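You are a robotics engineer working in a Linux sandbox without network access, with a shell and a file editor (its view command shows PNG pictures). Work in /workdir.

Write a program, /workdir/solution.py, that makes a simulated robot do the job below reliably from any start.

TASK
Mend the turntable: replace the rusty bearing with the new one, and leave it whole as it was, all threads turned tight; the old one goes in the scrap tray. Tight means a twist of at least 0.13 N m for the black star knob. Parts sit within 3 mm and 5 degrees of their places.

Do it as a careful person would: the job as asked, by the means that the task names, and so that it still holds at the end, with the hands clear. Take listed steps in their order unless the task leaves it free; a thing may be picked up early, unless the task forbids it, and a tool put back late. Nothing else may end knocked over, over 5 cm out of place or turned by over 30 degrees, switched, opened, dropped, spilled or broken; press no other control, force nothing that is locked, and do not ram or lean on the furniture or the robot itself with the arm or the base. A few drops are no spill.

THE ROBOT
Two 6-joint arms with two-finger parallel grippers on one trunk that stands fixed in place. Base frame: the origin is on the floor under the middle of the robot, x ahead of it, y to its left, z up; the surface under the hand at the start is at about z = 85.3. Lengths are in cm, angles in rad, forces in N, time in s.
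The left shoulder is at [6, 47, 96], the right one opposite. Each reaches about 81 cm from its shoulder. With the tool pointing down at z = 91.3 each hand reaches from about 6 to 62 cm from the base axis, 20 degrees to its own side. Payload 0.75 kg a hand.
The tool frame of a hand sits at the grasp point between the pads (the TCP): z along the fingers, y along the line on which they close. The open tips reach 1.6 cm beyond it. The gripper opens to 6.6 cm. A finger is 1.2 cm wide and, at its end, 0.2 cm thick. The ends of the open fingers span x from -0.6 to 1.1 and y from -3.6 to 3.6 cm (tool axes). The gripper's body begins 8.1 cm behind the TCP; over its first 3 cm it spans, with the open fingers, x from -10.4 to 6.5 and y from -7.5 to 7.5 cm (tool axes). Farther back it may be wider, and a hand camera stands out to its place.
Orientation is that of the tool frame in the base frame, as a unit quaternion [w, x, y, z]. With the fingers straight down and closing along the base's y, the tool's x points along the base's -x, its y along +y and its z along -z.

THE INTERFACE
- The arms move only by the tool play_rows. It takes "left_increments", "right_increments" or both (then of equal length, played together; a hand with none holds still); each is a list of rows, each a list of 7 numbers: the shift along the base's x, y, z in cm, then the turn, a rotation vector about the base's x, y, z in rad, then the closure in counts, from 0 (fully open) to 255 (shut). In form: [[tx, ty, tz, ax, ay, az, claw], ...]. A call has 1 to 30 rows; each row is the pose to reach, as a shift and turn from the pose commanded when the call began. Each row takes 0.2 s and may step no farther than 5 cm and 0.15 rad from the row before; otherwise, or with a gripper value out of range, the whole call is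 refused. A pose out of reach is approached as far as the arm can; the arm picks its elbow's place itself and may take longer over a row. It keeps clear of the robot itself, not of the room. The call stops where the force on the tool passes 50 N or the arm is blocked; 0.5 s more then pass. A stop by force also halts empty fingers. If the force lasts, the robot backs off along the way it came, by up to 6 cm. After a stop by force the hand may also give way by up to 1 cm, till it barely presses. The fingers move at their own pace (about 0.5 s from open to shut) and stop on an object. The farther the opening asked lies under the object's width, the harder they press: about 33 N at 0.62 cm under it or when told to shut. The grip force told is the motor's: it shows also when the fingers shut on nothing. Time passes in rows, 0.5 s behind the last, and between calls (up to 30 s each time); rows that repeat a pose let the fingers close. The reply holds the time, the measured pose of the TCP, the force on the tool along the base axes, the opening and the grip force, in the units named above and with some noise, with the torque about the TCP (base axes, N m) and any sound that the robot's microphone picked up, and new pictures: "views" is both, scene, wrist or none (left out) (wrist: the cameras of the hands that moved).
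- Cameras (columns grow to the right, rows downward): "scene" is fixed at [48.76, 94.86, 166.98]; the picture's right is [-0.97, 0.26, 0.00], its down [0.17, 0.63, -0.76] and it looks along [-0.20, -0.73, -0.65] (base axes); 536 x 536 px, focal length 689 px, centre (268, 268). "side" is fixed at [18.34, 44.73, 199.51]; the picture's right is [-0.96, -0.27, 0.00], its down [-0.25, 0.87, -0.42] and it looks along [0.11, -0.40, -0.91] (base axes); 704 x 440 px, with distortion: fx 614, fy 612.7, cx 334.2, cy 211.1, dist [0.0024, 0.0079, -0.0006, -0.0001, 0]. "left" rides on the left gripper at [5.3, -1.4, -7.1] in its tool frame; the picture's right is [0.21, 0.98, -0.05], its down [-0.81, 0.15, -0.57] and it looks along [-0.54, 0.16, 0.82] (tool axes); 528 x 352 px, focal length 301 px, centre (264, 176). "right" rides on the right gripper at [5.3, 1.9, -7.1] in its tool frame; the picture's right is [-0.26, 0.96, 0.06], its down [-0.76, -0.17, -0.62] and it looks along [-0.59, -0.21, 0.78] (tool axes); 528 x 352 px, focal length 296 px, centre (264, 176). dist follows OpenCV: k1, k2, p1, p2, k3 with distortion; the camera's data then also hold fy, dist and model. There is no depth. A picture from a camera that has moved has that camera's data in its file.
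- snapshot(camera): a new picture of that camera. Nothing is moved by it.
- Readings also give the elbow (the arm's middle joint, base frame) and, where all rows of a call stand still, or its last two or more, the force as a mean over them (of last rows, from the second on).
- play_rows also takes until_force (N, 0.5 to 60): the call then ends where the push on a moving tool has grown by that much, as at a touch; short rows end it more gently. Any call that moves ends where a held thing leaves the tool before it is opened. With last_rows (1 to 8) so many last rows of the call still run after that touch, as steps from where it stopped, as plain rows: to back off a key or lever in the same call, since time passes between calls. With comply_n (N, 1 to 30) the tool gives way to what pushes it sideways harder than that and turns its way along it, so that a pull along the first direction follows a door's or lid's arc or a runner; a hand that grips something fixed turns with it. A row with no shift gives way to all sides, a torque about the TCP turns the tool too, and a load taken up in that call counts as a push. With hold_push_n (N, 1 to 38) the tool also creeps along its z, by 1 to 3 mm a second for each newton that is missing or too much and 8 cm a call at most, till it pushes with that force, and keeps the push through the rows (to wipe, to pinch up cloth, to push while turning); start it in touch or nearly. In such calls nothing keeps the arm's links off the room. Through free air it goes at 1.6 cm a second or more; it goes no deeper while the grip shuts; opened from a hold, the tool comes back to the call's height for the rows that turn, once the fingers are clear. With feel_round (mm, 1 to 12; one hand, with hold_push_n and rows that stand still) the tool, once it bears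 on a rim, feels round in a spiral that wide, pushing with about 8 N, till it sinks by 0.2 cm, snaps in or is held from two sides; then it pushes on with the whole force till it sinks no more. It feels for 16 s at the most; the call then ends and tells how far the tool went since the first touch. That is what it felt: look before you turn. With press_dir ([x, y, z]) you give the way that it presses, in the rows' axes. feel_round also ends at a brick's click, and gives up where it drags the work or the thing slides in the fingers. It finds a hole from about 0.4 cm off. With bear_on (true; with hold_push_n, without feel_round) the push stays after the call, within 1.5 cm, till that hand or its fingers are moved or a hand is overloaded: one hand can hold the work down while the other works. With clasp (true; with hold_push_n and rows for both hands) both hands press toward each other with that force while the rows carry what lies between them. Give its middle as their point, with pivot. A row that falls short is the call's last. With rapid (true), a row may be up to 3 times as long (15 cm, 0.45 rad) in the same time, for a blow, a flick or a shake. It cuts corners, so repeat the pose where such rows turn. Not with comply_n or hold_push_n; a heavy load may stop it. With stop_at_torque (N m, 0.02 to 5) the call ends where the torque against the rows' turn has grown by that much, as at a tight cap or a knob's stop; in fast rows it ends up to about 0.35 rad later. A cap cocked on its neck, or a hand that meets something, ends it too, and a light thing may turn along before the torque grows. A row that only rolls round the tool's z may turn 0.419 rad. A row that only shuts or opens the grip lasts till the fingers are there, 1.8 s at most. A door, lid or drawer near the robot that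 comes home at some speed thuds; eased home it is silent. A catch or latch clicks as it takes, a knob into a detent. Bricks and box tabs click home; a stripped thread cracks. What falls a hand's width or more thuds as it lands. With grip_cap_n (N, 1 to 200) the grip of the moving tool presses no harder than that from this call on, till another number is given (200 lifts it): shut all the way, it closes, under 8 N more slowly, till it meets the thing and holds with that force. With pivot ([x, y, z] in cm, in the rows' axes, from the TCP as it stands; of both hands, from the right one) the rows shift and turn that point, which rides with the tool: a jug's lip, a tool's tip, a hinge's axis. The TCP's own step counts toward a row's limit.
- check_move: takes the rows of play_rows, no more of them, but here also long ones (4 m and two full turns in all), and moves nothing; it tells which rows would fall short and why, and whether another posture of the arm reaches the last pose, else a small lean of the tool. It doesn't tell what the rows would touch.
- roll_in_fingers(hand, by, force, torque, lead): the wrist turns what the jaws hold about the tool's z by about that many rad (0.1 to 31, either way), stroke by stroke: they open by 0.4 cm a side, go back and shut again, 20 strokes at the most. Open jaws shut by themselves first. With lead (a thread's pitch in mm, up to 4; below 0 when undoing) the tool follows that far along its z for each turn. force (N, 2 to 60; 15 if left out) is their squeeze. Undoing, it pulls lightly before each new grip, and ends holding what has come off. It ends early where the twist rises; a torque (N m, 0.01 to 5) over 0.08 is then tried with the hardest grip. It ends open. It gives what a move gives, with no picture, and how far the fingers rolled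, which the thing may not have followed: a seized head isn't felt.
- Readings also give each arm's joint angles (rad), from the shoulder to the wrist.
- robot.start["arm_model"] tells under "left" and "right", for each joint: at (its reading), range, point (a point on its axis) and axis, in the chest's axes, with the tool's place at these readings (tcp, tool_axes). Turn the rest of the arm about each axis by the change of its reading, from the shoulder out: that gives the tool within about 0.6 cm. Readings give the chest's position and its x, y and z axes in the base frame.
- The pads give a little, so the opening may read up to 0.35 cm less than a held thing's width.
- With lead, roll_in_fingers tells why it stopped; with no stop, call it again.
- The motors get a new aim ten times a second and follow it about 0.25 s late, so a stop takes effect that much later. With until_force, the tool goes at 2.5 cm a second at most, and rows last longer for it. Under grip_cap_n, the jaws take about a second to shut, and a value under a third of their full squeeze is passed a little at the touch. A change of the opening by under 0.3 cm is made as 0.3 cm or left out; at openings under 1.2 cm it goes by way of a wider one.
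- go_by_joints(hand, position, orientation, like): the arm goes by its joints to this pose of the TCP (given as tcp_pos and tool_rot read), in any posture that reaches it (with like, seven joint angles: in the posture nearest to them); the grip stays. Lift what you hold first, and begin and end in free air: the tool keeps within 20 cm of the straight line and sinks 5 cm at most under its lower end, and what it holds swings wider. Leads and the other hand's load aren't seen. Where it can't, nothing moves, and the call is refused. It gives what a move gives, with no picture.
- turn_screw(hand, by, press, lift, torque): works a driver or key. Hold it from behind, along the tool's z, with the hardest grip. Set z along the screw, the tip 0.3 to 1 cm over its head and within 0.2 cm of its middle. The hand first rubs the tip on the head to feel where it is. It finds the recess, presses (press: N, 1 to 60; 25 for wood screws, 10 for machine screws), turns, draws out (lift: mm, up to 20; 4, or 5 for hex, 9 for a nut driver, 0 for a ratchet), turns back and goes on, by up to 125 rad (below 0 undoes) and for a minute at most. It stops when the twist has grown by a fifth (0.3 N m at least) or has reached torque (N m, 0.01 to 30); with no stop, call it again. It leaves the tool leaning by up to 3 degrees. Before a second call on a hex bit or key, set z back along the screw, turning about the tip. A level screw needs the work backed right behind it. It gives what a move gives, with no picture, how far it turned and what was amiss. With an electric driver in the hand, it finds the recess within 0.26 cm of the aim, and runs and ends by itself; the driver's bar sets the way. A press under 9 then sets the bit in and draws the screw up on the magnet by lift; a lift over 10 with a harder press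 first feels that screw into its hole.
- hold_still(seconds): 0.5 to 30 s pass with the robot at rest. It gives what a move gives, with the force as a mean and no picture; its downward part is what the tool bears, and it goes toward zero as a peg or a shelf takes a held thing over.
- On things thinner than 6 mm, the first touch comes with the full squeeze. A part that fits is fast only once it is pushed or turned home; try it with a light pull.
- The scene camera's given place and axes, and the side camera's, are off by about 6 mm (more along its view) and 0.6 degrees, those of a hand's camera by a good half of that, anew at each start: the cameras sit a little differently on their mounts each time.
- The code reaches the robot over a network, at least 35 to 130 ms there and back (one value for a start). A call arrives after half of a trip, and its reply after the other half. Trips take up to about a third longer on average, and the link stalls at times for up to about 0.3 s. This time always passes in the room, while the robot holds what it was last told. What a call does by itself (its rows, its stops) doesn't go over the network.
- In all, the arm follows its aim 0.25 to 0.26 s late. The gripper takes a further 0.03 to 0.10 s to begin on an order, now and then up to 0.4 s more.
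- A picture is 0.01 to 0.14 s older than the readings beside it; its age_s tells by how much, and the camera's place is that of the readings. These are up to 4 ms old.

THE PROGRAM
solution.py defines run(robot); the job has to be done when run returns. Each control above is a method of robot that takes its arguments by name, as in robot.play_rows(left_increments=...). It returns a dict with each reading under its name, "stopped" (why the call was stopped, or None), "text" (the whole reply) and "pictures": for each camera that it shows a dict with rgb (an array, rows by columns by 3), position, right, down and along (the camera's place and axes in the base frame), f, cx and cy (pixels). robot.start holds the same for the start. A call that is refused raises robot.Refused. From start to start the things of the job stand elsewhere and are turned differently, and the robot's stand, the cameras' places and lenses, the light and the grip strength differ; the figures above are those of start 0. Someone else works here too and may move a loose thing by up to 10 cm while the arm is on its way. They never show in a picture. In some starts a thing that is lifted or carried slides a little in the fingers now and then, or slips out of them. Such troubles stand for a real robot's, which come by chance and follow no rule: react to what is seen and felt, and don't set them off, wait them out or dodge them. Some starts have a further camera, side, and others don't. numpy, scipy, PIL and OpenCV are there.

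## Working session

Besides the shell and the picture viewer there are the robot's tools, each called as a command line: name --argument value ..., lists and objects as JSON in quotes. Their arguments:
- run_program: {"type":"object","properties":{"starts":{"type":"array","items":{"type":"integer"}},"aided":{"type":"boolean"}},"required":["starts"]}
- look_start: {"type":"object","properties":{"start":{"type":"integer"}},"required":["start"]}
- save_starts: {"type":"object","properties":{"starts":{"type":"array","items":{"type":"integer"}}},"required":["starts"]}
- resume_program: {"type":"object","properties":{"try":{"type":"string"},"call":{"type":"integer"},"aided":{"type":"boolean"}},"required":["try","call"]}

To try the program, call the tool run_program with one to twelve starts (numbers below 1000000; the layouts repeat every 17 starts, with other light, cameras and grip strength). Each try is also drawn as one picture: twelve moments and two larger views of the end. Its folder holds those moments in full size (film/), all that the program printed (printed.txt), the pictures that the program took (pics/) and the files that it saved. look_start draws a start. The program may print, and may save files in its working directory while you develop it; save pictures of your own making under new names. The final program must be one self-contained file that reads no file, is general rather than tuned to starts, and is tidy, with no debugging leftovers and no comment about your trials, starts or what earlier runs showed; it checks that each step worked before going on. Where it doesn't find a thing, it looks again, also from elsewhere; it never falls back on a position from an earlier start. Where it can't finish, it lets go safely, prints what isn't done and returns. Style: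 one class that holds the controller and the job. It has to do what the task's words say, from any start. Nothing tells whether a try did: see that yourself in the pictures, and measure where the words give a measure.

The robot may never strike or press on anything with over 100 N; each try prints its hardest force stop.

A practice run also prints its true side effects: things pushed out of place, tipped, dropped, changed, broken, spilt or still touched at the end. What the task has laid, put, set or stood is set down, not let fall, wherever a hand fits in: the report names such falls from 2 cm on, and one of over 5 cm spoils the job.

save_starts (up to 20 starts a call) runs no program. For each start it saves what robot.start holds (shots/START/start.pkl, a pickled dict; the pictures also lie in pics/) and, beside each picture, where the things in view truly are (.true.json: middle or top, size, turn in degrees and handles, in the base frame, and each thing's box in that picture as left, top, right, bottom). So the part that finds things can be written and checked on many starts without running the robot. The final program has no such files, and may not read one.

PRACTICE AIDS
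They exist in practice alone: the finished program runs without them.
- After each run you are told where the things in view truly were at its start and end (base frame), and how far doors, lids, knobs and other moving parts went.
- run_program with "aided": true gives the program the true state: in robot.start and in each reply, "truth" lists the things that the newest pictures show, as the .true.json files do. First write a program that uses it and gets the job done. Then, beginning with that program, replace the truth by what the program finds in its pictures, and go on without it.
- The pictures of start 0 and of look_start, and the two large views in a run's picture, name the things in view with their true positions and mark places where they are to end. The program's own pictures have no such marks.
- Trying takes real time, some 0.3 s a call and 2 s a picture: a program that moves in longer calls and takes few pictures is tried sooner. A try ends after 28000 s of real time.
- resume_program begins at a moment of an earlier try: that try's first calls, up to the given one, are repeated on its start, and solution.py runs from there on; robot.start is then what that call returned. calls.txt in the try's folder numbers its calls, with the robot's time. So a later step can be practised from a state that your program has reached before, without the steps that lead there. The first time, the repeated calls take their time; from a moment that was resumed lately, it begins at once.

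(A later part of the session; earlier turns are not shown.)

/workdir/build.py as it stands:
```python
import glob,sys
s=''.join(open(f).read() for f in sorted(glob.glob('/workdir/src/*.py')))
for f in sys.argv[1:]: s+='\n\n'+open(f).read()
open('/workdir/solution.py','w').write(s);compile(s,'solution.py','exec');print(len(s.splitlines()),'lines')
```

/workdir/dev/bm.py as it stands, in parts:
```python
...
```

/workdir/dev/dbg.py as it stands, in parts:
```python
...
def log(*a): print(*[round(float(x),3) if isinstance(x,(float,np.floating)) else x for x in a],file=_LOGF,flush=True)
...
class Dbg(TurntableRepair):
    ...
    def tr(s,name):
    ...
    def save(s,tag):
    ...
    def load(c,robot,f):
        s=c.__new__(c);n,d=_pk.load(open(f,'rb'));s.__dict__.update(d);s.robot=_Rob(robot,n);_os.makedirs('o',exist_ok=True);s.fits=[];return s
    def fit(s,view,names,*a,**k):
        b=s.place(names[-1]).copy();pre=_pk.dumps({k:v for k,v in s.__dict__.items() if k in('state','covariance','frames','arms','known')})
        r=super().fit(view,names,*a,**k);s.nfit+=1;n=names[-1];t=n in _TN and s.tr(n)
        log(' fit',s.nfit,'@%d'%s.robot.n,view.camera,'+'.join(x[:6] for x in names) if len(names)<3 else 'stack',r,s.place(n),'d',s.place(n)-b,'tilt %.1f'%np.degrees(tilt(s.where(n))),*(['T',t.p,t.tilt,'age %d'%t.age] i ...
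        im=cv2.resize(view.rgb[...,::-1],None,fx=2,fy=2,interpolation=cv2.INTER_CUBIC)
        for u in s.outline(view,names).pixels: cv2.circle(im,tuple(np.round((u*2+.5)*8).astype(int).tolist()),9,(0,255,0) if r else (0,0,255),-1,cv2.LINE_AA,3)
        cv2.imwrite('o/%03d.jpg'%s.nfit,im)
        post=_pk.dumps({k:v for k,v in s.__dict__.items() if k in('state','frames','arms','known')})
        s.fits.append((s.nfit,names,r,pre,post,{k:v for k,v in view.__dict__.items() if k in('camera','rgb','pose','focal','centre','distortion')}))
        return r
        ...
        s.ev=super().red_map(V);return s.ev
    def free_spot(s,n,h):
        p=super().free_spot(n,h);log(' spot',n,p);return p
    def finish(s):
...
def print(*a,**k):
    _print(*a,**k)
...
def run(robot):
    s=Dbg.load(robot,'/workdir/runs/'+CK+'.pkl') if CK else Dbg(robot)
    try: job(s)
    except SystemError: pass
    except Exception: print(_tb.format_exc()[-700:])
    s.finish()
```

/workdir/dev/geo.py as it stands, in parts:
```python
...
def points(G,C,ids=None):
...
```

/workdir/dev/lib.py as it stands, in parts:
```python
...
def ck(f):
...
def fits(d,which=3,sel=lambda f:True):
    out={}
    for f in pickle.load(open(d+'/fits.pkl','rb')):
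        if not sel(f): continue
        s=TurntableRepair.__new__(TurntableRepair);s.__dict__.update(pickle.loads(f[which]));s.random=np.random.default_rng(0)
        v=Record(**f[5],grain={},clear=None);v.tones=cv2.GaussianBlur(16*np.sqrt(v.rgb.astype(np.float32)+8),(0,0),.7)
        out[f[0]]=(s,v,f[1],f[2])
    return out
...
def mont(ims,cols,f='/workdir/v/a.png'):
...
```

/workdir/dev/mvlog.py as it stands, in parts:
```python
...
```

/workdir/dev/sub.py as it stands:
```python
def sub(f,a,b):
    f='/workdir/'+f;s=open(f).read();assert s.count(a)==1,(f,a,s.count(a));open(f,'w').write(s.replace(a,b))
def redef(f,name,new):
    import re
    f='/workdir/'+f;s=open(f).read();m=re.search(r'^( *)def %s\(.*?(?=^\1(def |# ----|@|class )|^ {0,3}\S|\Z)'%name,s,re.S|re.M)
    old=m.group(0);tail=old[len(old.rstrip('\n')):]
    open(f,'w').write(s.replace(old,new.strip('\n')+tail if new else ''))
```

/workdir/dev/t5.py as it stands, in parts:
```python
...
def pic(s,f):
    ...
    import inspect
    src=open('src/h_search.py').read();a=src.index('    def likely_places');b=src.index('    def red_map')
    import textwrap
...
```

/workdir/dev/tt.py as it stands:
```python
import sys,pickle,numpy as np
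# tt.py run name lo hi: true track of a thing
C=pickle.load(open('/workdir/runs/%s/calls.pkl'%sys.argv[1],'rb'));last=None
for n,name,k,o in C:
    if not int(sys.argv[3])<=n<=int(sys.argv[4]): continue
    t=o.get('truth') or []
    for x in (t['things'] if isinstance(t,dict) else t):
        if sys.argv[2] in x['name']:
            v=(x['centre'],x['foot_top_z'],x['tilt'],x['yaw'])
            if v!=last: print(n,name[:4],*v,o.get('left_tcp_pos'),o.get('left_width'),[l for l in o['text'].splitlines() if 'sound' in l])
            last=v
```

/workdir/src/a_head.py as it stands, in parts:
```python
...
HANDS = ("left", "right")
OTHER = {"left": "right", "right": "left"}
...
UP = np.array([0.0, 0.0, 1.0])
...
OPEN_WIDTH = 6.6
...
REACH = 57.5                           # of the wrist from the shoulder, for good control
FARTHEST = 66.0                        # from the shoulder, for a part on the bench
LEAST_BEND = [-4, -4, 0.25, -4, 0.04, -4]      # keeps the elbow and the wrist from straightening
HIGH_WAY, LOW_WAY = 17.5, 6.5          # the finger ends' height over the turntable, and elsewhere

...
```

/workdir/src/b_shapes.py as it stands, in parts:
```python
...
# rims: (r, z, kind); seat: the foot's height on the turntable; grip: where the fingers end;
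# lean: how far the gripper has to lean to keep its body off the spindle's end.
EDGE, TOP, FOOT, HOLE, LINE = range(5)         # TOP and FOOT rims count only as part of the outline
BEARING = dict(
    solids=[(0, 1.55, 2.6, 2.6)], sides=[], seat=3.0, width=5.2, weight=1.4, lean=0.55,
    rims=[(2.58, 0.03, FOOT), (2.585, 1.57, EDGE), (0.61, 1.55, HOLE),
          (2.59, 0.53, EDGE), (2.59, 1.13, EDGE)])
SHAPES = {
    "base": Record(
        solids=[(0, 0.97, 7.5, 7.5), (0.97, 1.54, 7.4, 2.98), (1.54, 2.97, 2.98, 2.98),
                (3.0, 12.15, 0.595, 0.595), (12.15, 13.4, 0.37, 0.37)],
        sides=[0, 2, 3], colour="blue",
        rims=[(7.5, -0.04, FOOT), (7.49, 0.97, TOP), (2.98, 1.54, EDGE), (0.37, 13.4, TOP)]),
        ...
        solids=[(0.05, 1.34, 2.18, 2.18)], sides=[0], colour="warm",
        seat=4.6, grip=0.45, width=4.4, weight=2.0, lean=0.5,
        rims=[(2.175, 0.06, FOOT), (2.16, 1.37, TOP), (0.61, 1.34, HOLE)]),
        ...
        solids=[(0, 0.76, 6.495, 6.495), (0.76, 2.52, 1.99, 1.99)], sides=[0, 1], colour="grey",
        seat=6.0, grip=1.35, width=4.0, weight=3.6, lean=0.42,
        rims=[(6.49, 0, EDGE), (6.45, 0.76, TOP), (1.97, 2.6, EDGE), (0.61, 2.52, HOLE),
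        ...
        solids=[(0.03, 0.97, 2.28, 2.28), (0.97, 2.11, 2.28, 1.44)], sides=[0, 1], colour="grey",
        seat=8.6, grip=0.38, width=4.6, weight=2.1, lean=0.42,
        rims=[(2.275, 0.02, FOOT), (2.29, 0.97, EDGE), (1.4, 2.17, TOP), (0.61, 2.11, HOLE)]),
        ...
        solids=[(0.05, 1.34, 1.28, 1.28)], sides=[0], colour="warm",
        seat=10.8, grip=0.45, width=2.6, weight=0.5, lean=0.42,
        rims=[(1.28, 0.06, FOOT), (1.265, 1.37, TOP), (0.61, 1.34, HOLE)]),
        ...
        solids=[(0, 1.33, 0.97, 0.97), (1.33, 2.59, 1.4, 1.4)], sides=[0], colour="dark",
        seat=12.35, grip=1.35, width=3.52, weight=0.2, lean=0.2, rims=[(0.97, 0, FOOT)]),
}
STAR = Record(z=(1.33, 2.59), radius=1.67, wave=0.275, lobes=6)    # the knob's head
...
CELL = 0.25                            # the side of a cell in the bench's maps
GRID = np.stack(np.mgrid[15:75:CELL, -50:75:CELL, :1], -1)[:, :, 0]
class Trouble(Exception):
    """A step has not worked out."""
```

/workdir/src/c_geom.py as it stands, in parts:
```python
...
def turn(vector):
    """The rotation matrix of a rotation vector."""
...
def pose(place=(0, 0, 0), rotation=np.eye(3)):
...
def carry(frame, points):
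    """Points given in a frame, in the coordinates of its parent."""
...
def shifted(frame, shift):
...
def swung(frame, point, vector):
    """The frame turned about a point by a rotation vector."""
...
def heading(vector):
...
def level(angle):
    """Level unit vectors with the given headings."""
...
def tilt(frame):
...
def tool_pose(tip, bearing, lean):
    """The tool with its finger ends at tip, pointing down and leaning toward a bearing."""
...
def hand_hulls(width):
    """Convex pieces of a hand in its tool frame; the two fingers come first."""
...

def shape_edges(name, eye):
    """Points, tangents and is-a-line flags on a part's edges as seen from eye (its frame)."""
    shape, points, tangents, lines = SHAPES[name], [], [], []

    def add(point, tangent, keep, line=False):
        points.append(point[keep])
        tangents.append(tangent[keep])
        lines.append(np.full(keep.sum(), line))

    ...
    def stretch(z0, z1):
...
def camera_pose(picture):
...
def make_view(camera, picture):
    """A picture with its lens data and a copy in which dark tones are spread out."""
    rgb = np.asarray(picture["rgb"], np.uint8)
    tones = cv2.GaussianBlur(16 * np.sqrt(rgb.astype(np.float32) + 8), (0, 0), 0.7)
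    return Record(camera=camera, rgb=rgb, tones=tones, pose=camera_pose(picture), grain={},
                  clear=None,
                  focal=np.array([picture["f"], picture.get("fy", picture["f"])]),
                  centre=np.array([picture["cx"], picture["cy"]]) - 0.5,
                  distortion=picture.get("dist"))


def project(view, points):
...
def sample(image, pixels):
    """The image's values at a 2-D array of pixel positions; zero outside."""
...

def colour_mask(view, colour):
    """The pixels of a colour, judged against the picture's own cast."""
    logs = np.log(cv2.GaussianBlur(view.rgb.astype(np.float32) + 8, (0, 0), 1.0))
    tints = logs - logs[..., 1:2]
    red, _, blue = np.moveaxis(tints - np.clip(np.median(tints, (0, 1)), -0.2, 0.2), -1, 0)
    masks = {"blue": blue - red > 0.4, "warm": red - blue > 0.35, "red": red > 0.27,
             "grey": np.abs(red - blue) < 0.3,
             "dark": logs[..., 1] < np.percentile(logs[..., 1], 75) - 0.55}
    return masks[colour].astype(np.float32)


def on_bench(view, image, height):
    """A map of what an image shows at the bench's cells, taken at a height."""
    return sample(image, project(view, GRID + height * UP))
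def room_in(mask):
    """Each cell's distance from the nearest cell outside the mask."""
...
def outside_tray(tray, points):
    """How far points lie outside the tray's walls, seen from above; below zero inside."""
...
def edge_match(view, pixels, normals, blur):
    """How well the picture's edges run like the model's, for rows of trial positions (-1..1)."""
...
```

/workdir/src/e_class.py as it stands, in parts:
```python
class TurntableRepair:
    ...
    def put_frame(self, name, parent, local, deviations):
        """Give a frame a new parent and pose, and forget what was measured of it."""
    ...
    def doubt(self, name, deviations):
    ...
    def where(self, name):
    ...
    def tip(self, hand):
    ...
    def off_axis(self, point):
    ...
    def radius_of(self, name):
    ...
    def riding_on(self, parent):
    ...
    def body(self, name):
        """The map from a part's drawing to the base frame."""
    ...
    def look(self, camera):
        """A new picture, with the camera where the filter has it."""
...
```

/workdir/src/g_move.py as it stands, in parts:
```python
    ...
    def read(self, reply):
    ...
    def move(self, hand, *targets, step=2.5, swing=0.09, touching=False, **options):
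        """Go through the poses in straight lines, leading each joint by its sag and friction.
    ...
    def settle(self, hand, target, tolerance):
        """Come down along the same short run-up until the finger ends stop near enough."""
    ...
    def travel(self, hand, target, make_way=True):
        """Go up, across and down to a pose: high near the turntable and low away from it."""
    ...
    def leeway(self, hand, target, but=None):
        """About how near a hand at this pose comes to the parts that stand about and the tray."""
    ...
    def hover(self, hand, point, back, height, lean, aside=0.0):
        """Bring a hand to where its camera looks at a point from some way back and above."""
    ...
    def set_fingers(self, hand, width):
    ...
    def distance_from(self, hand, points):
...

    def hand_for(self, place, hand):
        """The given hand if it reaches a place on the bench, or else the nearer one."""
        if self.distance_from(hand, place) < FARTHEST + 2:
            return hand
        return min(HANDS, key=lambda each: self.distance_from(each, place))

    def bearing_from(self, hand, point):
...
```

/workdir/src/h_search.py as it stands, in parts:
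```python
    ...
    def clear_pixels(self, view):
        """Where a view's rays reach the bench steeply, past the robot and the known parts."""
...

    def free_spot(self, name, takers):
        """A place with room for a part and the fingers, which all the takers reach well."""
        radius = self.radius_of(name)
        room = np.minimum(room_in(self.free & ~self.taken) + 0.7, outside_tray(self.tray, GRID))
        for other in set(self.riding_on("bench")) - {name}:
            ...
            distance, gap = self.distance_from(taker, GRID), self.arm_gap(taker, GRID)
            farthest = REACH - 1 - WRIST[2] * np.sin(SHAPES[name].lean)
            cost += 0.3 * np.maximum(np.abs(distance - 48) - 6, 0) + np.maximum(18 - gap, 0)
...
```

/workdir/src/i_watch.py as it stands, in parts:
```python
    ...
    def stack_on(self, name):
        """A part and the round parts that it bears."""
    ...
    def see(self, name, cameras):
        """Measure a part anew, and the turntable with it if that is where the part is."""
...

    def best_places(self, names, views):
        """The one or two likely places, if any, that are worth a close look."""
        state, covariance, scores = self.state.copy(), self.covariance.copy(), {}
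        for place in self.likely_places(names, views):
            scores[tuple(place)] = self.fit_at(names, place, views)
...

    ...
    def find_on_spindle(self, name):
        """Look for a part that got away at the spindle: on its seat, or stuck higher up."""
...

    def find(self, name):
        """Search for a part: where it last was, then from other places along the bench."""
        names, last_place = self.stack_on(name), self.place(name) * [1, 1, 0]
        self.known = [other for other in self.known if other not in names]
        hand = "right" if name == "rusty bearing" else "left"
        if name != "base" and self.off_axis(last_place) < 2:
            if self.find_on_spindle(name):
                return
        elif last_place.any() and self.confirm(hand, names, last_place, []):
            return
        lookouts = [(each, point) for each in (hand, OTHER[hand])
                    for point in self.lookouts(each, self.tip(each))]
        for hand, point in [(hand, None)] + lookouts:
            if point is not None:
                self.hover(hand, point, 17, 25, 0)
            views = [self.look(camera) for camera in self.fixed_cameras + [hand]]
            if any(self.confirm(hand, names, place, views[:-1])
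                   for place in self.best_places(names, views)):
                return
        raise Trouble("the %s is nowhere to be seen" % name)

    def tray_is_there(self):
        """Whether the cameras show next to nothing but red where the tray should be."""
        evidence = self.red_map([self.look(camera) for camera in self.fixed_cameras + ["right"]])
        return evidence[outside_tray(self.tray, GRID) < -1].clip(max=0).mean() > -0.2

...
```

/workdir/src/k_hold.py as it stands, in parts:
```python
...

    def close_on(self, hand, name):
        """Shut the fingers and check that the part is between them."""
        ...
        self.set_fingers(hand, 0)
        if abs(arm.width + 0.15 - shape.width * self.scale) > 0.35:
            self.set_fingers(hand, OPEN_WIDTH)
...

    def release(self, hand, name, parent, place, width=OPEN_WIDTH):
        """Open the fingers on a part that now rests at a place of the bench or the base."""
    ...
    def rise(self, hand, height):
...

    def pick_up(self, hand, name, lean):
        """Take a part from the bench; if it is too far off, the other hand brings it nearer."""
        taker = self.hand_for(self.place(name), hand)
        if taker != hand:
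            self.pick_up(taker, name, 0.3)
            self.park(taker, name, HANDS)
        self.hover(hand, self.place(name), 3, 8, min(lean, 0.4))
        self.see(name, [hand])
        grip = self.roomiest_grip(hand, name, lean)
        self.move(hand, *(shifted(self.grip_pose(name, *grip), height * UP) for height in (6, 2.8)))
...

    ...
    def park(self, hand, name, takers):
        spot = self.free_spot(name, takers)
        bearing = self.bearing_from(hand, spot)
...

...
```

```bash
cd /workdir; for s in 39 41 43; do echo "### $s"; grep 'spot knob' runs/024_start$s/dbg.txt; awk '/== CK.*screw_on/{f=1} f' runs/024_start$s/dbg.txt | head -22 | cut -c1-140; done; python3 dev/bm.py 024 | sed -E 's/ [a-z]+ 0\.[0-3]\/-?[0-4]\b//g'
```

```text
### 39
 spot knob [54.25 23.5  84.2 ]
== CK 441 screw_on knob t 735.6
 fit 185 @443 left knob 0.0 [54.43 23.36 84.03] d [0. 0. 0.] tilt 0.0 T [54.9 17.7 83.4] 59 age 0
 fit 186 @443 left knob 0 [54.43 23.36 84.03] d [0. 0. 0.] tilt 0.0 T [54.9 17.7 83.4] 59 age 0
 fit 187 @443 left knob 0 [54.43 23.36 84.03] d [0. 0. 0.] tilt 0.0 T [54.9 17.7 83.4] 59 age 0
PRINT Trying again, as the knob is not where it was.
 fit 188 @445 left knob 0 [54.43 23.36 84.02] d [0. 0. 0.] tilt 0.0 T [54.9 17.7 83.4] 59 age 0
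 fit 189 @445 left knob 0 [54.43 23.36 84.02] d [0. 0. 0.] tilt 0.0 T [54.9 17.7 83.4] 59 age 0
 fit 190 @448 scene knob 0 [55.25 17.75 84.02] d [0. 0. 0.] tilt 0.0 T [54.9 17.7 83.4] 59 age 0
 fit 191 @448 side knob 0 [55.25 17.75 84.02] d [0. 0. 0.] tilt 0.0 T [54.9 17.7 83.4] 59 age 0
 fit 192 @448 left knob 0 [55.25 17.75 84.02] d [0. 0. 0.] tilt 0.0 T [54.9 17.7 83.4] 59 age 0
 fit 193 @448 scene knob None [ 68.25 -32.75  84.02] d [0. 0. 0.] tilt 0.0 T [54.9 17.7 83.4] 59 age 0
 fit 194 @448 side knob 0 [ 68.25 -32.75  84.02] d [0. 0. 0.] tilt 0.0 T [54.9 17.7 83.4] 59 age 0
 fit 195 @448 left knob None [ 68.25 -32.75  84.02] d [0. 0. 0.] tilt 0.0 T [54.9 17.7 83.4] 59 age 0
 fit 196 @448 scene knob None [ 59.25 -41.25  84.02] d [0. 0. 0.] tilt 0.0 T [54.9 17.7 83.4] 59 age 0
 fit 197 @448 side knob 0 [ 59.25 -41.25  84.02] d [0. 0. 0.] tilt 0.0 T [54.9 17.7 83.4] 59 age 0
 fit 198 @448 left knob None [ 59.25 -41.25  84.02] d [0. 0. 0.] tilt 0.0 T [54.9 17.7 83.4] 59 age 0
 fit 199 @448 scene knob None [54.5  38.25 84.02] d [0. 0. 0.] tilt 0.0 T [54.9 17.7 83.4] 59 age 0
 fit 200 @448 side knob None [54.5  38.25 84.02] d [0. 0. 0.] tilt 0.0 T [54.9 17.7 83.4] 59 age 0
 fit 201 @448 left knob 0.0 [54.5  38.25 84.02] d [0. 0. 0.] tilt 0.0 T [54.9 17.7 83.4] 59 age 0
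 fit 202 @448 scene knob None [27.5  20.75 84.02] d [0. 0. 0.] tilt 0.0 T [54.9 17.7 83.4] 59 age 0
 fit 203 @448 side knob 0 [27.5  20.75 84.02] d [0. 0. 0.] tilt 0.0 T [54.9 17.7 83.4] 59 age 0
 fit 204 @448 left knob None [27.5  20.75 84.02] d [0. 0. 0.] tilt 0.0 T [54.9 17.7 83.4] 59 age 0
### 41
 spot knob [52.75 30.   85.02]
== CK 456 screw_on knob t 776.0
 fit 185 @458 left knob 0.0 [53.1  29.96 84.96] d [0. 0. 0.] tilt 0.0 T [43.9 28.3 85. ] 0 age 0
 fit 186 @458 left knob 0.0 [53.1  29.96 84.96] d [0. 0. 0.] tilt 0.0 T [43.9 28.3 85. ] 0 age 0
 fit 187 @458 left knob 0.0 [53.1  29.96 84.96] d [0. 0. 0.] tilt 0.0 T [43.9 28.3 85. ] 0 age 0
PRINT Trying again, as the knob is not where it was.
 fit 188 @460 left knob 0.0 [53.1  29.96 84.95] d [0. 0. 0.] tilt 0.0 T [43.9 28.3 85. ] 0 age 0
 fit 189 @460 left knob 0.0 [53.1  29.96 84.95] d [0. 0. 0.] tilt 0.0 T [43.9 28.3 85. ] 0 age 0
 fit 190 @463 scene knob 0 [44.25 28.25 84.95] d [0. 0. 0.] tilt 0.0 T [43.9 28.3 85. ] 0 age 0
 fit 191 @463 side knob 0 [44.25 28.25 84.95] d [0. 0. 0.] tilt 0.0 T [43.9 28.3 85. ] 0 age 0
 fit 192 @463 left knob None [44.25 28.25 84.95] d [0. 0. 0.] tilt 0.0 T [43.9 28.3 85. ] 0 age 0
 fit 193 @463 scene knob 0 [24.75 -3.   84.95] d [0. 0. 0.] tilt 0.0 T [43.9 28.3 85. ] 0 age 0
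 fit 194 @463 side knob 0 [24.75 -3.   84.95] d [0. 0. 0.] tilt 0.0 T [43.9 28.3 85. ] 0 age 0
 fit 195 @463 left knob None [24.75 -3.   84.95] d [0. 0. 0.] tilt 0.0 T [43.9 28.3 85. ] 0 age 0
 fit 196 @463 scene knob 0 [53.   16.25 84.95] d [0. 0. 0.] tilt 0.0 T [43.9 28.3 85. ] 0 age 0
 fit 197 @463 side knob None [53.   16.25 84.95] d [0. 0. 0.] tilt 0.0 T [43.9 28.3 85. ] 0 age 0
 fit 198 @463 left knob None [53.   16.25 84.95] d [0. 0. 0.] tilt 0.0 T [43.9 28.3 85. ] 0 age 0
 fit 199 @463 scene knob 0 [ 25.   -19.25  84.95] d [0. 0. 0.] tilt 0.0 T [43.9 28.3 85. ] 0 age 0
 fit 200 @463 side knob None [ 25.   -19.25  84.95] d [0. 0. 0.] tilt 0.0 T [43.9 28.3 85. ] 0 age 0
 fit 201 @463 left knob None [ 25.   -19.25  84.95] d [0. 0. 0.] tilt 0.0 T [43.9 28.3 85. ] 0 age 0
 fit 202 @463 scene knob 0 [ 24.75 -35.5   84.95] d [0. 0. 0.] tilt 0.0 T [43.9 28.3 85. ] 0 age 0
 fit 203 @463 side knob None [ 24.75 -35.5   84.95] d [0. 0. 0.] tilt 0.0 T [43.9 28.3 85. ] 0 age 0
 fit 204 @463 left knob None [ 24.75 -35.5   84.95] d [0. 0. 0.] tilt 0.0 T [43.9 28.3 85. ] 0 age 0
### 43
 spot knob [53.   21.5  84.92]
== CK 491 screw_on knob t 819.8
 fit 206 @493 left knob 0.0 [53.14 21.59 84.61] d [0. 0. 0.] tilt 0.0 T [47.5 15.2 84.7] 0 age 0
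 fit 207 @493 left knob 0.0 [53.14 21.59 84.61] d [0. 0. 0.] tilt 0.0 T [47.5 15.2 84.7] 0 age 0
 fit 208 @493 left knob 0.0 [53.14 21.59 84.61] d [0. 0. 0.] tilt 0.0 T [47.5 15.2 84.7] 0 age 0
PRINT Trying again, as the knob is not where it was.
 fit 209 @495 left knob 0 [53.14 21.59 84.62] d [0. 0. 0.] tilt 0.0 T [47.5 15.2 84.7] 0 age 0
 fit 210 @495 left knob 0.0 [53.14 21.59 84.62] d [0. 0. 0.] tilt 0.0 T [47.5 15.2 84.7] 0 age 0
 fit 211 @498 scene knob None [47.5  15.25 84.62] d [0. 0. 0.] tilt 0.0 T [47.5 15.2 84.7] 0 age 0
 fit 212 @498 side knob 0 [47.5  15.25 84.62] d [0. 0. 0.] tilt 0.0 T [47.5 15.2 84.7] 0 age 0
 fit 213 @498 left knob 0 [47.5  15.25 84.62] d [0. 0. 0.] tilt 0.0 T [47.5 15.2 84.7] 0 age 0
 fit 214 @498 scene knob 0 [ 66.5  -44.5   84.62] d [0. 0. 0.] tilt 0.0 T [47.5 15.2 84.7] 0 age 0
 fit 215 @498 side knob None [ 66.5  -44.5   84.62] d [0. 0. 0.] tilt 0.0 T [47.5 15.2 84.7] 0 age 0
 fit 216 @498 left knob None [ 66.5  -44.5   84.62] d [0. 0. 0.] tilt 0.0 T [47.5 15.2 84.7] 0 age 0
 fit 217 @498 scene knob 0 [ 59.25 -46.    84.62] d [0. 0. 0.] tilt 0.0 T [47.5 15.2 84.7] 0 age 0
 fit 218 @498 side knob None [ 59.25 -46.    84.62] d [0. 0. 0.] tilt 0.0 T [47.5 15.2 84.7] 0 age 0
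 fit 219 @498 left knob None [ 59.25 -46.    84.62] d [0. 0. 0.] tilt 0.0 T [47.5 15.2 84.7] 0 age 0
 fit 220 @498 scene knob None [64.25 31.5  84.62] d [0. 0. 0.] tilt 0.0 T [47.5 15.2 84.7] 0 age 0
 fit 221 @498 side knob None [64.25 31.5  84.62] d [0. 0. 0.] tilt 0.0 T [47.5 15.2 84.7] 0 age 0
 fit 222 @498 left knob None [64.25 31.5  84.62] d [0. 0. 0.] tilt 0.0 T [47.5 15.2 84.7] 0 age 0
 fit 223 @498 scene knob 0 [ 55.5  -46.5   84.62] d [0. 0. 0.] tilt 0.0 T [47.5 15.2 84.7] 0 age 0
 fit 224 @498 side knob None [ 55.5  -46.5   84.62] d [0. 0. 0.] tilt 0.0 T [47.5 15.2 84.7] 0 age 0
 fit 225 @498 left knob None [ 55.5  -46.5   84.62] d [0. 0. 0.] tilt 0.0 T [47.5 15.2 84.7] 0 age 0
024_start34
024_start35 rust 0.4/2 new 0.1/-9
024_start36
024_start37 knob 0.6/1 new 0.2/-6
024_start38
024_start39 knob 0.6/3 new 0.3/-18
024_start40
024_start41
024_start42
024_start43
024_start44
024_start45
```

```bash
cd /workdir && for s in 39 41 43; do echo "## $s"; python3 dev/tt.py 024_start$s 'black star knob' 150 520 | tail -4 | cut -c1-120; done; python3 dev/tt.py 024_start44 'copper earth ring' 320 380 | head -5| cut -c1-120; grep -B6 -A6 'did not get hold' runs/024_start44/dbg.txt | cut -c1-130; grep -B12 -A3 'has slid in' runs/024_start43/dbg.txt | cut -c1-130; python3 - <<'E'
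exec(open('dev/lib.py').read())
mont([cv2.resize(cv2.imread('runs/024_start39/o/%d.jpg'%n),None,fx=.6,fy=.6) for n in(188,191)],2)
E
```

```text
## 39
150 play [54.2, 23.6, 85.4] [84.0, 86.7] 0 -27.0 [45.85, 7.31, 94.76] 6.6 []
164 play [54.9, 17.7, 85.5] [83.4, 87.7] 59 -34.0 [45.57, 7.1, 96.13] 6.6 []
## 41
150 play [52.8, 30.1, 86.4] [85.0, 87.7] 0 -20.0 [45.21, 14.12, 98.14] 2.5 []
160 play [43.9, 28.3, 86.4] [85.0, 87.7] 0 -18.0 [45.2, 14.01, 98.65] 6.55 []
## 43
150 snap [53.0, 21.7, 86.2] [84.7, 87.6] 0 92.0 None None []
166 play [47.5, 15.2, 86.2] [84.7, 87.6] 0 93.0 [43.63, 6.75, 97.43] 6.59 []
320 snap [41.4, 65.6, 85.8] [85.1, 86.6] 0 -18.0 None None []
340 play [41.3, 65.6, 87.2] [86.5, 88.0] 0 -18.0 [40.69, 65.7, 88.24] 4.26 []
341 play [39.1, 16.1, 100.6] [99.9, 101.4] 1 -88.0 [38.84, 17.31, 102.03] 4.26 []
342 snap [39.2, 16.1, 100.6] [99.9, 101.4] 1 -88.0 None None []
344 play [39.1, 16.4, 99.7] [99.0, 100.5] 1 -87.0 [38.71, 17.63, 101.11] 4.26 []
T181 disc z -0.03 L 3.7 1 [ 0.   -0.   -0.01] [-24.   2.] 85.1 0 [39.1 16.5 85.1] -89.0
== CK 183 take_off copper ring t 336.8
 fit 94 @186 left base+rusty  0.919 [39.47 16.57 88.26] d [-0.   -0.02 -0.01] tilt 0.0 T [39.1 16.5 88.2] 0 age 0
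 fit 95 @186 right base+rusty  0.945 [39.48 16.6  88.25] d [ 0.01  0.03 -0.01] tilt 0.0 T [39.1 16.5 88.2] 0 age 0
 fit 96 @186 left copper 1.0 [39.48 16.6  89.88] d [-0.    0.    0.02] tilt 0.0 T [39.1 16.5 89.8] 0 age 0
 fit 97 @186 right copper 0.917 [39.48 16.6  89.86] d [ 0.   -0.01 -0.02] tilt 0.0 T [39.1 16.5 89.8] 0 age 0
PRINT Trying again, as the fingers did not get hold of the copper ring.
 fit 98 @193 left base+rusty  0.926 [39.46 16.6  88.24] d [-0.01  0.01 -0.  ] tilt 0.0 T [39.1 16.5 88.2] 0 age 0
 fit 99 @193 right base+rusty  0.938 [39.48 16.6  88.25] d [0.01 0.   0.  ] tilt 0.0 T [39.1 16.5 88.2] 0 age 0
 fit 100 @193 left copper 0.984 [39.48 16.61 89.87] d [-0.    0.    0.01] tilt 0.0 T [39.1 16.5 89.8] 0 age 0
 fit 101 @193 right copper 0.959 [39.48 16.6  89.86] d [ 0.   -0.01 -0.01] tilt 0.0 T [39.1 16.5 89.8] 0 age 0
T196 copper z 4.92 L 2.1 1 [-0.    0.04 -0.17] [-0.  0.] 90.1 0 [39.1 16.5 85.1] -89.0
T197 copper z 5.82 L 2.9 1 [-0.01  0.03 -0.11] [-0.  1.] 91.0 0 [39.1 16.5 85.1] -89.0
T324 new be z 7.88 L -9.4 3 [ 0.01 -0.06  0.06] [ 5. -9.] 93.0 1 [43.8  6.1 84.7] -94.0
 fit 127 @325 left new be 0.819 [43.67  6.2  93.08] d [-0.02  0.01  0.01] tilt 0.4 T [43.7  6.2 93. ] 1 age 0
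T326 new be z 7.22 L -9.7 3 [-0.03 -0.06  0.02] [10. -5.] 92.3 1 [43.8  6.1 84.7] -94.0
T327 new be z 6.54 L -9.8 3 [ 0.01 -0.02  0.02] [12. -4.] 91.6 1 [43.8  6.1 84.7] -94.0
T328 new be z 5.83 L -9.9 3 [ 0.   -0.06 -0.  ] [ 7. -9.] 90.9 1 [43.8  6.1 84.7] -94.0
 fit 128 @329 left new be 0.795 [43.66  6.2  90.95] d [-0.03  0.03  0.03] tilt 0.7 T [43.8  6.2 90.9] 1 age 0
T330 new be z 4.63 L -9.9 3 [-0.27 -0.04 -0.56] [26. -9.] 90.2 2 [43.8  6.1 84.7] -94.0
T331 new be z 3.95 L -7.2 3 [-0.11 -0.06  0.02] [11. -5.] 89.7 2 [43.8  6.1 84.7] -94.0
T332 new be z 3.33 L -7.3 3 [-0.08 -0.06  0.08] [10. -3.] 89.1 2 [43.8  6.1 84.7] -94.0
 fit 129 @333 left new be 0 [43.64  6.22 88.31] d [0. 0. 0.] tilt 0.5 T [43.8  6.1 89.1] 2 age 0
 fit 130 @333 left new be 0.758 [43.65  6.2  89.18] d [ 0.01 -0.02  0.87] tilt 1.3 T [43.8  6.1 89.1] 2 age 0
T334 new be z 4.16 L 1.6 1 [-0.01 -0.02 -0.03] [-18. -11.] 89.1 2 [43.8  6.1 84.7] -94.0
PRINT Trying again, as the new bearing has slid in the fingers.
 fit 131 @338 left base 0.989 [43.69  6.17 84.79] d [-0.03 -0.03 -0.  ] tilt 0.0 T [43.8  6.1 84.7] 0 age 0
 fit 132 @338 right base 0.944 [43.71  6.19 84.78] d [ 0.02  0.02 -0.  ] tilt 0.0 T [43.8  6.1 84.7] 0 age 0
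 fit 133 @338 left new be 0.712 [43.71  6.2  89.16] d [-0.    0.01  0.01] tilt 0.0 T [43.8  6.1 89.1] 2 age 0
```

View /workdir/v/a.png

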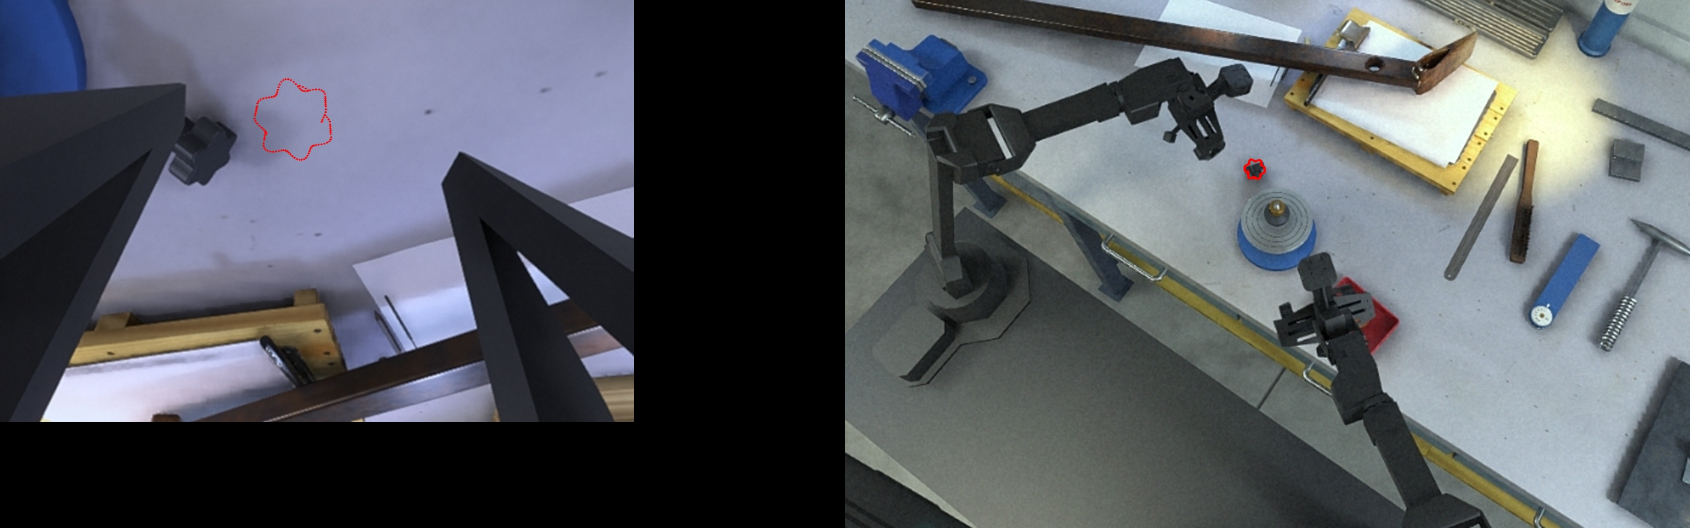

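```bash
cd /workdir && cp -r src /tmp/src_024 && python3 - <<'E'
import sys;sys.path.insert(0,'dev')
from sub import *
sub('src/b_shapes.py','''# lean: how far the gripper has to lean to keep its body off the spindle's end.
''','''# lean: how far the gripper has to lean to keep its body off the spindle's end; waist: the z
# between which it is gripped; falls: the tilts at which it may lie after a fall.
''')
sub('src/b_shapes.py','''weight=1.4, lean=0.55,
''','''weight=1.4, lean=0.55,
    waist=(0, 1.55), falls=[1.57],
''')
sub('src/b_shapes.py','''sides=[0, 2, 3], colour="blue",''','''sides=[0, 2, 3], colour="blue", width=15, waist=(0, 0.97), falls=[],''')
sub('src/b_shapes.py','''weight=2.0, lean=0.5,''','''weight=2.0, lean=0.5, waist=(0, 1.4), falls=[1.57],''')
sub('src/b_shapes.py','''weight=3.6, lean=0.42,''','''weight=3.6, lean=0.42, waist=(0.8, 2.6), falls=[],''')
sub('src/b_shapes.py','''weight=2.1, lean=0.42,''','''weight=2.1, lean=0.42, waist=(0, 1.0), falls=[2.25, 3.13],''')
sub('src/b_shapes.py','''weight=0.5, lean=0.42,''','''weight=0.5, lean=0.42, waist=(0, 1.4), falls=[1.57],''')
sub('src/b_shapes.py','''weight=0.2, lean=0.2, rims=[(0.97, 0, FOOT)]),''','''weight=0.2, lean=0.2, waist=(1.33, 2.59),
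        falls=[1.03, 1.57, 3.13], rims=[(0.97, 0, FOOT)]),''')
sub('src/c_geom.py','''def shape_edges(''','''def waist_height(name, angle):
    """How high the middle of a part's waist is when the part touches the ground at a tilt."""
    shape = SHAPES[name]
    corners = [(z, shape.width / 2) for z in shape.waist]
    corners += [(0, shape.solids[0][2]), shape.solids[-1][1::2]]
    return max(r * np.sin(angle) + (np.mean(shape.waist) - z) * np.cos(angle) for z, r in corners)


def shape_edges(''')
sub('src/c_geom.py','''pose=camera_pose(picture), grain={},
                  clear=None,
''','''pose=camera_pose(picture),
                  grain={}, colours={}, clear=None,
''')
redef('src/c_geom.py','colour_mask','''
def colour_mask(view, colour):
    """The pixels of a colour, judged against the picture's own cast."""
    if not view.colours:
        logs = np.log(cv2.GaussianBlur(view.rgb.astype(np.float32) + 8, (0, 0), 1.0))
        tints = logs - logs[..., 1:2]
        red, _, blue = np.moveaxis(tints - np.clip(np.median(tints, (0, 1)), -0.2, 0.2), -1, 0)
        masks = {"blue": blue - red > 0.4, "warm": red - blue > 0.35, "red": red > 0.27,
                 "grey": np.abs(red - blue) < 0.3,
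                 "dark": logs[..., 1] < np.percentile(logs[..., 1], 75) - 0.55}
        view.colours = {name: mask.astype(np.float32) for name, mask in masks.items()}
    return view.colours[colour]
''')
redef('src/h_search.py','likely_places','''
    def match(self, view, names, shifts):
        """How well things match a view in edges and colour at each shift, and their share in view."""
        outline = self.outline(view, names, alone=True)
        some = np.s_[::len(outline.points) // 80 + 1]
        pixels = project(view, outline.points[some] + shifts[:, None])
        seen = sample(self.clear_pixels(view), pixels)
        blur = 3.0 if view.camera in HANDS or len(names) > 1 else 1.0
        match = (edge_match(view, pixels, outline.normals[some], blur) * seen).mean(1)
        own = pixels[:, outline.owners[some] == 0]
        inside = 0.8 * own + 0.2 * own.mean(1, keepdims=True)
        tint = sample(colour_mask(view, SHAPES[names[0]].colour), inside).mean(1)
        return np.array([match * np.minimum(tint / 0.35, 1), seen.mean(1)])

    def likely_places(self, names, views):
        """The places on the bench where a part, or a stack of parts, matches the views best."""
        side, sums = int(5 / CELL), np.zeros((2, *GRID.shape[:2]))
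        for view in views:
            coloured = self.clear_pixels(view) * colour_mask(view, SHAPES[names[0]].colour)
            nearby = room_in(on_bench(view, coloured, self.place("bench")[2]) == 0) < 5
            for row, column in np.ndindex(len(GRID) // side, len(GRID[0]) // side):
                tile = np.s_[row * side:(row + 1) * side, column * side:(column + 1) * side]
                if nearby[tile].any():
                    cells = GRID[tile].reshape(-1, 3)
                    self.put_frame(names[0], "bench", pose(cells.mean(0)), [0] * 6)
                    found = self.match(view, names, cells - cells.mean(0))
                    sums[(..., *tile)] += found.reshape(2, side, side)
        distance = np.minimum(*(self.distance_from(hand, GRID) for hand in HANDS))
        scores = sums[0] / (sums[1] + 0.5) * (distance > 22) * (distance < FARTHEST + 2)
        if self.tray is not None:
            scores[outside_tray(self.tray, GRID) < 1] /= 2
        for other in self.riding_on("bench"):
            scores[norm((GRID - self.place(other))[..., :2], axis=2) < self.radius_of(other)] /= 2
        places = []
        while len(places) < 6 and scores.max() > 0.06:
            places.append(GRID[np.unravel_index(scores.argmax(), scores.shape)])
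            scores[norm(GRID - places[-1], axis=2) < 3] = 0
        return places

    def lay_near(self, names, place, angle, views):
        """Lay a part on the bench at a tilt, turned and shifted so as to match the views best."""
        name, trials = names[0], []
        shifts = (GRID[:15, :15] - GRID[7, 7]).reshape(-1, 3)
        waist = place + self.scale * waist_height(name, angle) * UP
        foot = pose(-self.scale * np.mean(SHAPES[name].waist) * UP, turn(UP * np.pi / STAR.lobes))
        for aside in np.radians(np.arange(0, 360, 12)) if angle or name == "knob" else [0]:
            toward = self.bearing_from(self.hand_for(name, place), place) + np.pi + aside
            local = pose(waist, turn(UP * toward) @ turn([0, angle, 0])) @ foot
            self.put_frame(name, "bench", local, [0] * 6)
            scores = sum(self.match(view, names, shifts)[0] for view in views)
            trials.append((scores.max() + 0.02 * np.cos(aside), shifted(local, shifts[scores.argmax()])))
        deviation = 0.5 + self.radius_of(name) / 10
        self.put_frame(name, "bench", max(trials, key=lambda trial: trial[0])[1],
                       [deviation, deviation, 0, 0, 0, 0.1])

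    def fit_at(self, names, place, views):
        """How things best fit the views near a place: standing, propped on something, or fallen."""
        name, prior, fits = names[0], (self.state, self.covariance), []
        ways = [(0, 0), (0, 1)] + [(angle, 0) for angle in SHAPES[name].falls]
        for angle, propped in ways[:1] if name == "base" else ways:
            self.state, self.covariance = map(np.copy, prior)
            self.lay_near(names, place * [1, 1, 0] + propped * UP, angle, views)
            self.doubt(name, propped * np.array([0, 0, 0.6, 0.15, 0.15, 0]))
            shares = [self.fit(view, names, 0.57) for view in views]
            score = sum(filter(None, shares)) / (len(shares) - shares.count(None) + 0.5)
            fits.append(Record(score=score - 0.08 * bool(fits), first=shares[0],
                               place=self.place(name), local=self.frames[name].local,
                               filter=(self.state, self.covariance)))
        self.state, self.covariance = prior
        return max(fits, key=lambda fit: fit.score)
''')
redef('src/i_watch.py','fit_at','')
redef('src/i_watch.py','best_places','')
redef('src/i_watch.py','confirm','''
    def adopt(self, name, fit):
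        self.frames[name].local, (self.state, self.covariance) = fit.local, fit.filter

    def confirm(self, names, place):
        """Take a close look at a place where a part seems to be."""
        hand = self.hand_for(names[0], place)
        point = place * [1, 1, 0] + self.place("bench")
        self.hover(hand, point, *((17, 25, 0) if "base" in names else (5, 11, 0.1)))
        fit = self.fit_at(names, place, [self.look(camera) for camera in [hand] + self.fixed_cameras])
        if fit.first and fit.score > 0.25:
            self.adopt(names[0], fit)
            self.known += names
        return names[0] in self.known
''')
redef('src/i_watch.py','find','''
    def find(self, name):
        """Search for a part: where it last was, then from other places along the bench."""
        names, last_place = self.stack_on(name), self.place(name)
        self.known = [other for other in self.known if other not in names]
        if name != "base" and self.off_axis(last_place) < 2:
            if self.find_on_spindle(name):
                return
        elif last_place[:2].any() and self.confirm(names, last_place):
            return
        first = self.hand_for(name, last_place)
        lookouts = [(hand, point) for hand in (first, OTHER[first])
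                    for point in self.lookouts(hand, self.tip(hand))]
        for hand, point in [(first, None)] + lookouts:
            if point is not None:
                self.hover(hand, point, 17, 25, 0)
            views = [self.look(camera) for camera in self.fixed_cameras + [hand]]
            fits = [self.fit_at(names, place, views) for place in self.likely_places(names, views)]
            for fit in sorted(fits, key=lambda fit: -fit.score)[:2]:
                if fit.score > 0.2:
                    self.adopt(name, fit)
                    if self.confirm(names, fit.place):
                        return
        raise Trouble("the %s is nowhere to be seen" % name)
''')
redef('src/g_move.py','hand_for','''
    def hand_for(self, name, place):
        """The hand that takes a part from the bench or, if that can't reach it, the nearer one."""
        hand = "right" if name == "rusty bearing" else "left"
        if self.distance_from(hand, place) < FARTHEST + 2:
            return hand
        return min(HANDS, key=lambda each: self.distance_from(each, place))
''')
sub('src/k_hold.py','''self.hand_for(self.place(name), hand)
        if taker != hand:
            self.pick_up(taker, name, 0.3)
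            self.park(taker, name, HANDS)
        self.hover(hand, self.place(name), 3, 8, min(lean, 0.4))
        self.see(name, [hand])
''','''self.hand_for(name, self.place(name))
        if taker != hand:
            self.pick_up(taker, name, 0.3)
            self.park(taker, name, HANDS)
        for _ in range(5):
            self.hover(hand, self.place(name), 3, 8, min(lean, 0.4))
            self.see(name, [hand])
            if tilt(self.where(name)) < 0.6:
                break
            self.stand_up(hand, name)
            self.find(name)
        else:
            raise Trouble("the %s does not stand up" % name)
''')
sub('src/k_hold.py','''    def pick_up(self''','''    def fallen_grip(self, hand, name):
        """The grip across a fallen part that lets the hand turn it farthest toward upright.

        Returns the tool's pose, the lean to which the hand then goes, and the tilt that is left.
        """
        part = self.where(name)
        waist = carry(self.body(name), np.mean(SHAPES[name].waist) * UP)
        way = 1 if part[:3, 2] @ level(self.bearing_from(hand, waist)) > 0 else -1
        for lean in np.linspace(*LEANS, 13)[::way]:
            grip = tool_pose(waist, heading(way * part[:3, 2]), lean) @ PAST_WAIST
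            for roll in (0, 0.15, -0.15, 0.3, -0.3):
                target = swung(grip, waist, roll * part[:3, 2])
                if (self.stretch(hand, shifted(target, 4 * UP)) < REACH + 1
                        and self.leeway(hand, target, but=name) > 0.15):
                    end = np.clip(lean + way * tilt(part), *LEANS)
                    return target, end, tilt(part) - abs(end - lean)
        raise Trouble("the fallen %s can't be gripped where it lies" % name)

    def stand_up(self, hand, name):
        """Turn a fallen part toward upright and set it down; how it then lies has to be seen."""
        self.set_fingers(hand, min(SHAPES[name].width * self.scale + 2, OPEN_WIDTH))
        grip, lean, angle = self.fallen_grip(hand, name)
        spot = self.free_spot(name, [hand], LEANS[0])
        self.move(hand, shifted(grip, 7 * UP), shifted(grip, 3 * UP))
        self.see(name, [hand])
        self.settle(hand, self.fallen_grip(hand, name)[0], 0.1)
        self.close_on(hand, name, 0.7)
        waist = spot + self.scale * waist_height(name, angle) * UP
        target = tool_pose(waist, self.bearing_from(hand, spot), lean) @ PAST_WAIST
        self.travel(hand, shifted(target, 2 * UP))
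        self.move(hand, shifted(target, -0.5 * UP), step=0.35, touching=True)
        self.move(hand, self.where(hand), touching=True)
        self.release(hand, name, "bench", spot * [1, 1, 0])
        self.rise(hand, 5.0)

    def pick_up(self''')
sub('src/k_hold.py','def close_on(self, hand, name):','def close_on(self, hand, name, tolerance=0.35):')
sub('src/k_hold.py','shape.width * self.scale) > 0.35:','shape.width * self.scale) > tolerance:')
sub('src/k_hold.py','spot = self.free_spot(name, takers)','spot = self.free_spot(name, takers, SHAPES[name].lean)')
sub('src/h_search.py','def free_spot(self, name, takers):','def free_spot(self, name, takers, lean):')
sub('src/h_search.py','which all the takers reach well."""','which the takers reach at a lean."""')
sub('src/h_search.py','np.sin(SHAPES[name].lean)','np.sin(lean)')
sub('src/a_head.py','''HIGH_WAY, LOW''','''LEANS = (-0.5, 0.7)                    # between which a hand can work on the bench
HIGH_WAY, LOW''')
sub('dev/dbg.py','''def free_spot(s,n,h):
        p=super().free_spot(n,h)''','''def free_spot(s,n,*h):
        p=super().free_spot(n,*h)''')
sub('dev/lib.py','grain={},clear=None','grain={},colours={},clear=None')
E
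```

```text
(no output)
```

```bash
cd /workdir && python3 - <<'E'
import sys;sys.path.insert(0,'dev')
from sub import *
s=open('src/k_hold.py').read().replace('@ PAST_WAIST','@ pose(OVERREACH * UP)');open('src/k_hold.py','w').write(s)
sub('src/a_head.py','''HIGH_WAY, LOW''','''OVERREACH = 0.7                        # of the finger ends beyond the middle of a fallen part
HIGH_WAY, LOW''')
sub('src/k_hold.py','''                if (self.stretch(hand, shifted(target, 4 * UP)) < REACH + 1
''','''                lowest = carry(target, np.vstack(hand_hulls(self.arms[hand].width)))[:, 2].min()
                if (self.stretch(hand, shifted(target, 4 * UP)) < REACH + 1
                        and lowest > self.place("bench")[2] + 0.05
''')
sub('src/k_hold.py','''        way = 1 if part''','''        waist[2] = max(waist[2], self.place("bench")[2] + OVERREACH + 0.3)
        way = 1 if part''')
E
cat > dev/t7.py <<'E'
__name__='x';exec(open('/workdir/dev/t5.py').read())
def go(d,n,name,skip):
    s=ck(d+'/ck_%d.pkl'%n);F=sorted(glob.glob(d+'/pics/*.png'),key=lambda f:int(os.path.basename(f).split('_')[0]))
    C=[c[0] for c in pickle.load(open(d+'/calls.pkl','rb')) if c[2].get('camera')=='scene']
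    i=[k for k,f in enumerate(F) if 'scene' in f][1+sum(c<n for c in C)+skip]
    V=[pic(s,f) for f in F[i:i+1+len(s.fixed_cameras)]];t=time.time()
    names=s.stack_on(name);s.known=[k for k in s.known if k not in names]
    P=s.likely_places(names,V);t1=time.time()
    R=[s.fit_at(names,p,V) for p in P]
    print(d[-7:],*['%s %.2f t%.0f|'%(r.place,r.score,np.degrees(tilt(r.local))) for r in R if r.score>0.1],'%.0fs %.0fs'%(t1-t,time.time()-t1))
go('runs/024_start39',441,'knob',0);go('runs/024_start41',456,'knob',0);go('runs/024_start43',491,'knob',0)
for d in sorted(glob.glob('runs/023*'))[:6]: go(d,15,'new bearing',0)
for d in sorted(glob.glob('runs/023*'))[:3]: go(d,0,'base',0)
E
python3 dev/t7.py
```

```text
start39 [54.49 16.76 84.85] 0.70 t59| [ 68.29 -32.76  84.02] 0.39 t0| [58.84 45.93 84.02] 0.57 t0| [ 59.44 -41.24  85.16] 0.32 t0| [33.44 -4.97 85.77] 0.53 t90| 2s 8s
start41 [44.25 28.26 84.95] 0.77 t0| [24.51 -4.   85.78] 0.18 t59| 2s 9s
start43 [47.5  15.15 84.62] 0.76 t0| [ 53.68 -46.31  84.62] 0.39 t0| 2s 8s
start23 [33.97 36.96 84.75] 0.58 t0| [ 68.81 -28.7   84.75] 0.19 t0| 2s 3s
start24 [42.5  36.46 85.14] 0.57 t0| [44.56 -4.81 87.71] 0.18 t90| 2s 3s
start25 [41.31 26.19 84.27] 0.69 t0| [32.33 11.91 85.23] 0.37 t0| 2s 3s
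start26 2s 3s
start28 [37.47 28.26 84.25] 0.63 t0| 2s 4s
start29 [ 57.16 -28.3   85.41] 0.17 t0| [35.39 30.6  85.41] 0.53 t0| 2s 4s
start23 [40.97 10.93 85.03] 0.79 t0| [41.13 11.11 85.08] 0.79 t0| 3s 1s
start24 [45.56 13.23 85.26] 0.82 t0| [45.4  13.3  85.32] 0.83 t0| 3s 1s
start25 [47.47  8.53 83.69] 0.79 t0| [47.45  8.57 83.68] 0.79 t0| 3s 1s
```

```bash
cd /workdir && python3 - <<'E'
import sys;sys.path.insert(0,'dev')
from sub import *
sub('dev/dbg.py',"""    s=Dbg.load(robot,'/workdir/runs/'+CK+'.pkl') if CK else Dbg(robot)
""","""    ck=CK[min(CK,key=lambda t:abs(t-robot.start['clock']))] if isinstance(CK,dict) else CK
    s=Dbg.load(robot,'/workdir/runs/'+ck+'.pkl') if ck else Dbg(robot)
""")
sub('dev/dbg.py',"""    def fit(s,view,names,*a,**k):
""","""    quiet=False
    def fit_at(s,names,p,V):
        s.quiet=True;r=super().fit_at(names,p,V);s.quiet=False
        if r.score>.2 or V[0].camera in HANDS: log(' at @%d'%s.robot.n,V[0].camera,names[0],r.score,r.first,r.place,'tilt %.0f'%np.degrees(tilt(r.local)),(t:=s.tr(names[0])) and (t.c,t.tilt))
        return r
    def fit(s,view,names,*a,**k):
        if s.quiet: return super().fit(view,names,*a,**k)
""")
E
cat > tail.py <<'E'
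CK={735.6:'024_start39/ck_441',776.0:'024_start41/ck_456',819.8:'024_start43/ck_491'}
def _st(s): s.save('picked');raise SystemError('stop')
Dbg.start_knob=_st
E
python3 build.py dev/dbg.py dev/mvlog.py tail.py
```

```text
1796 lines
```

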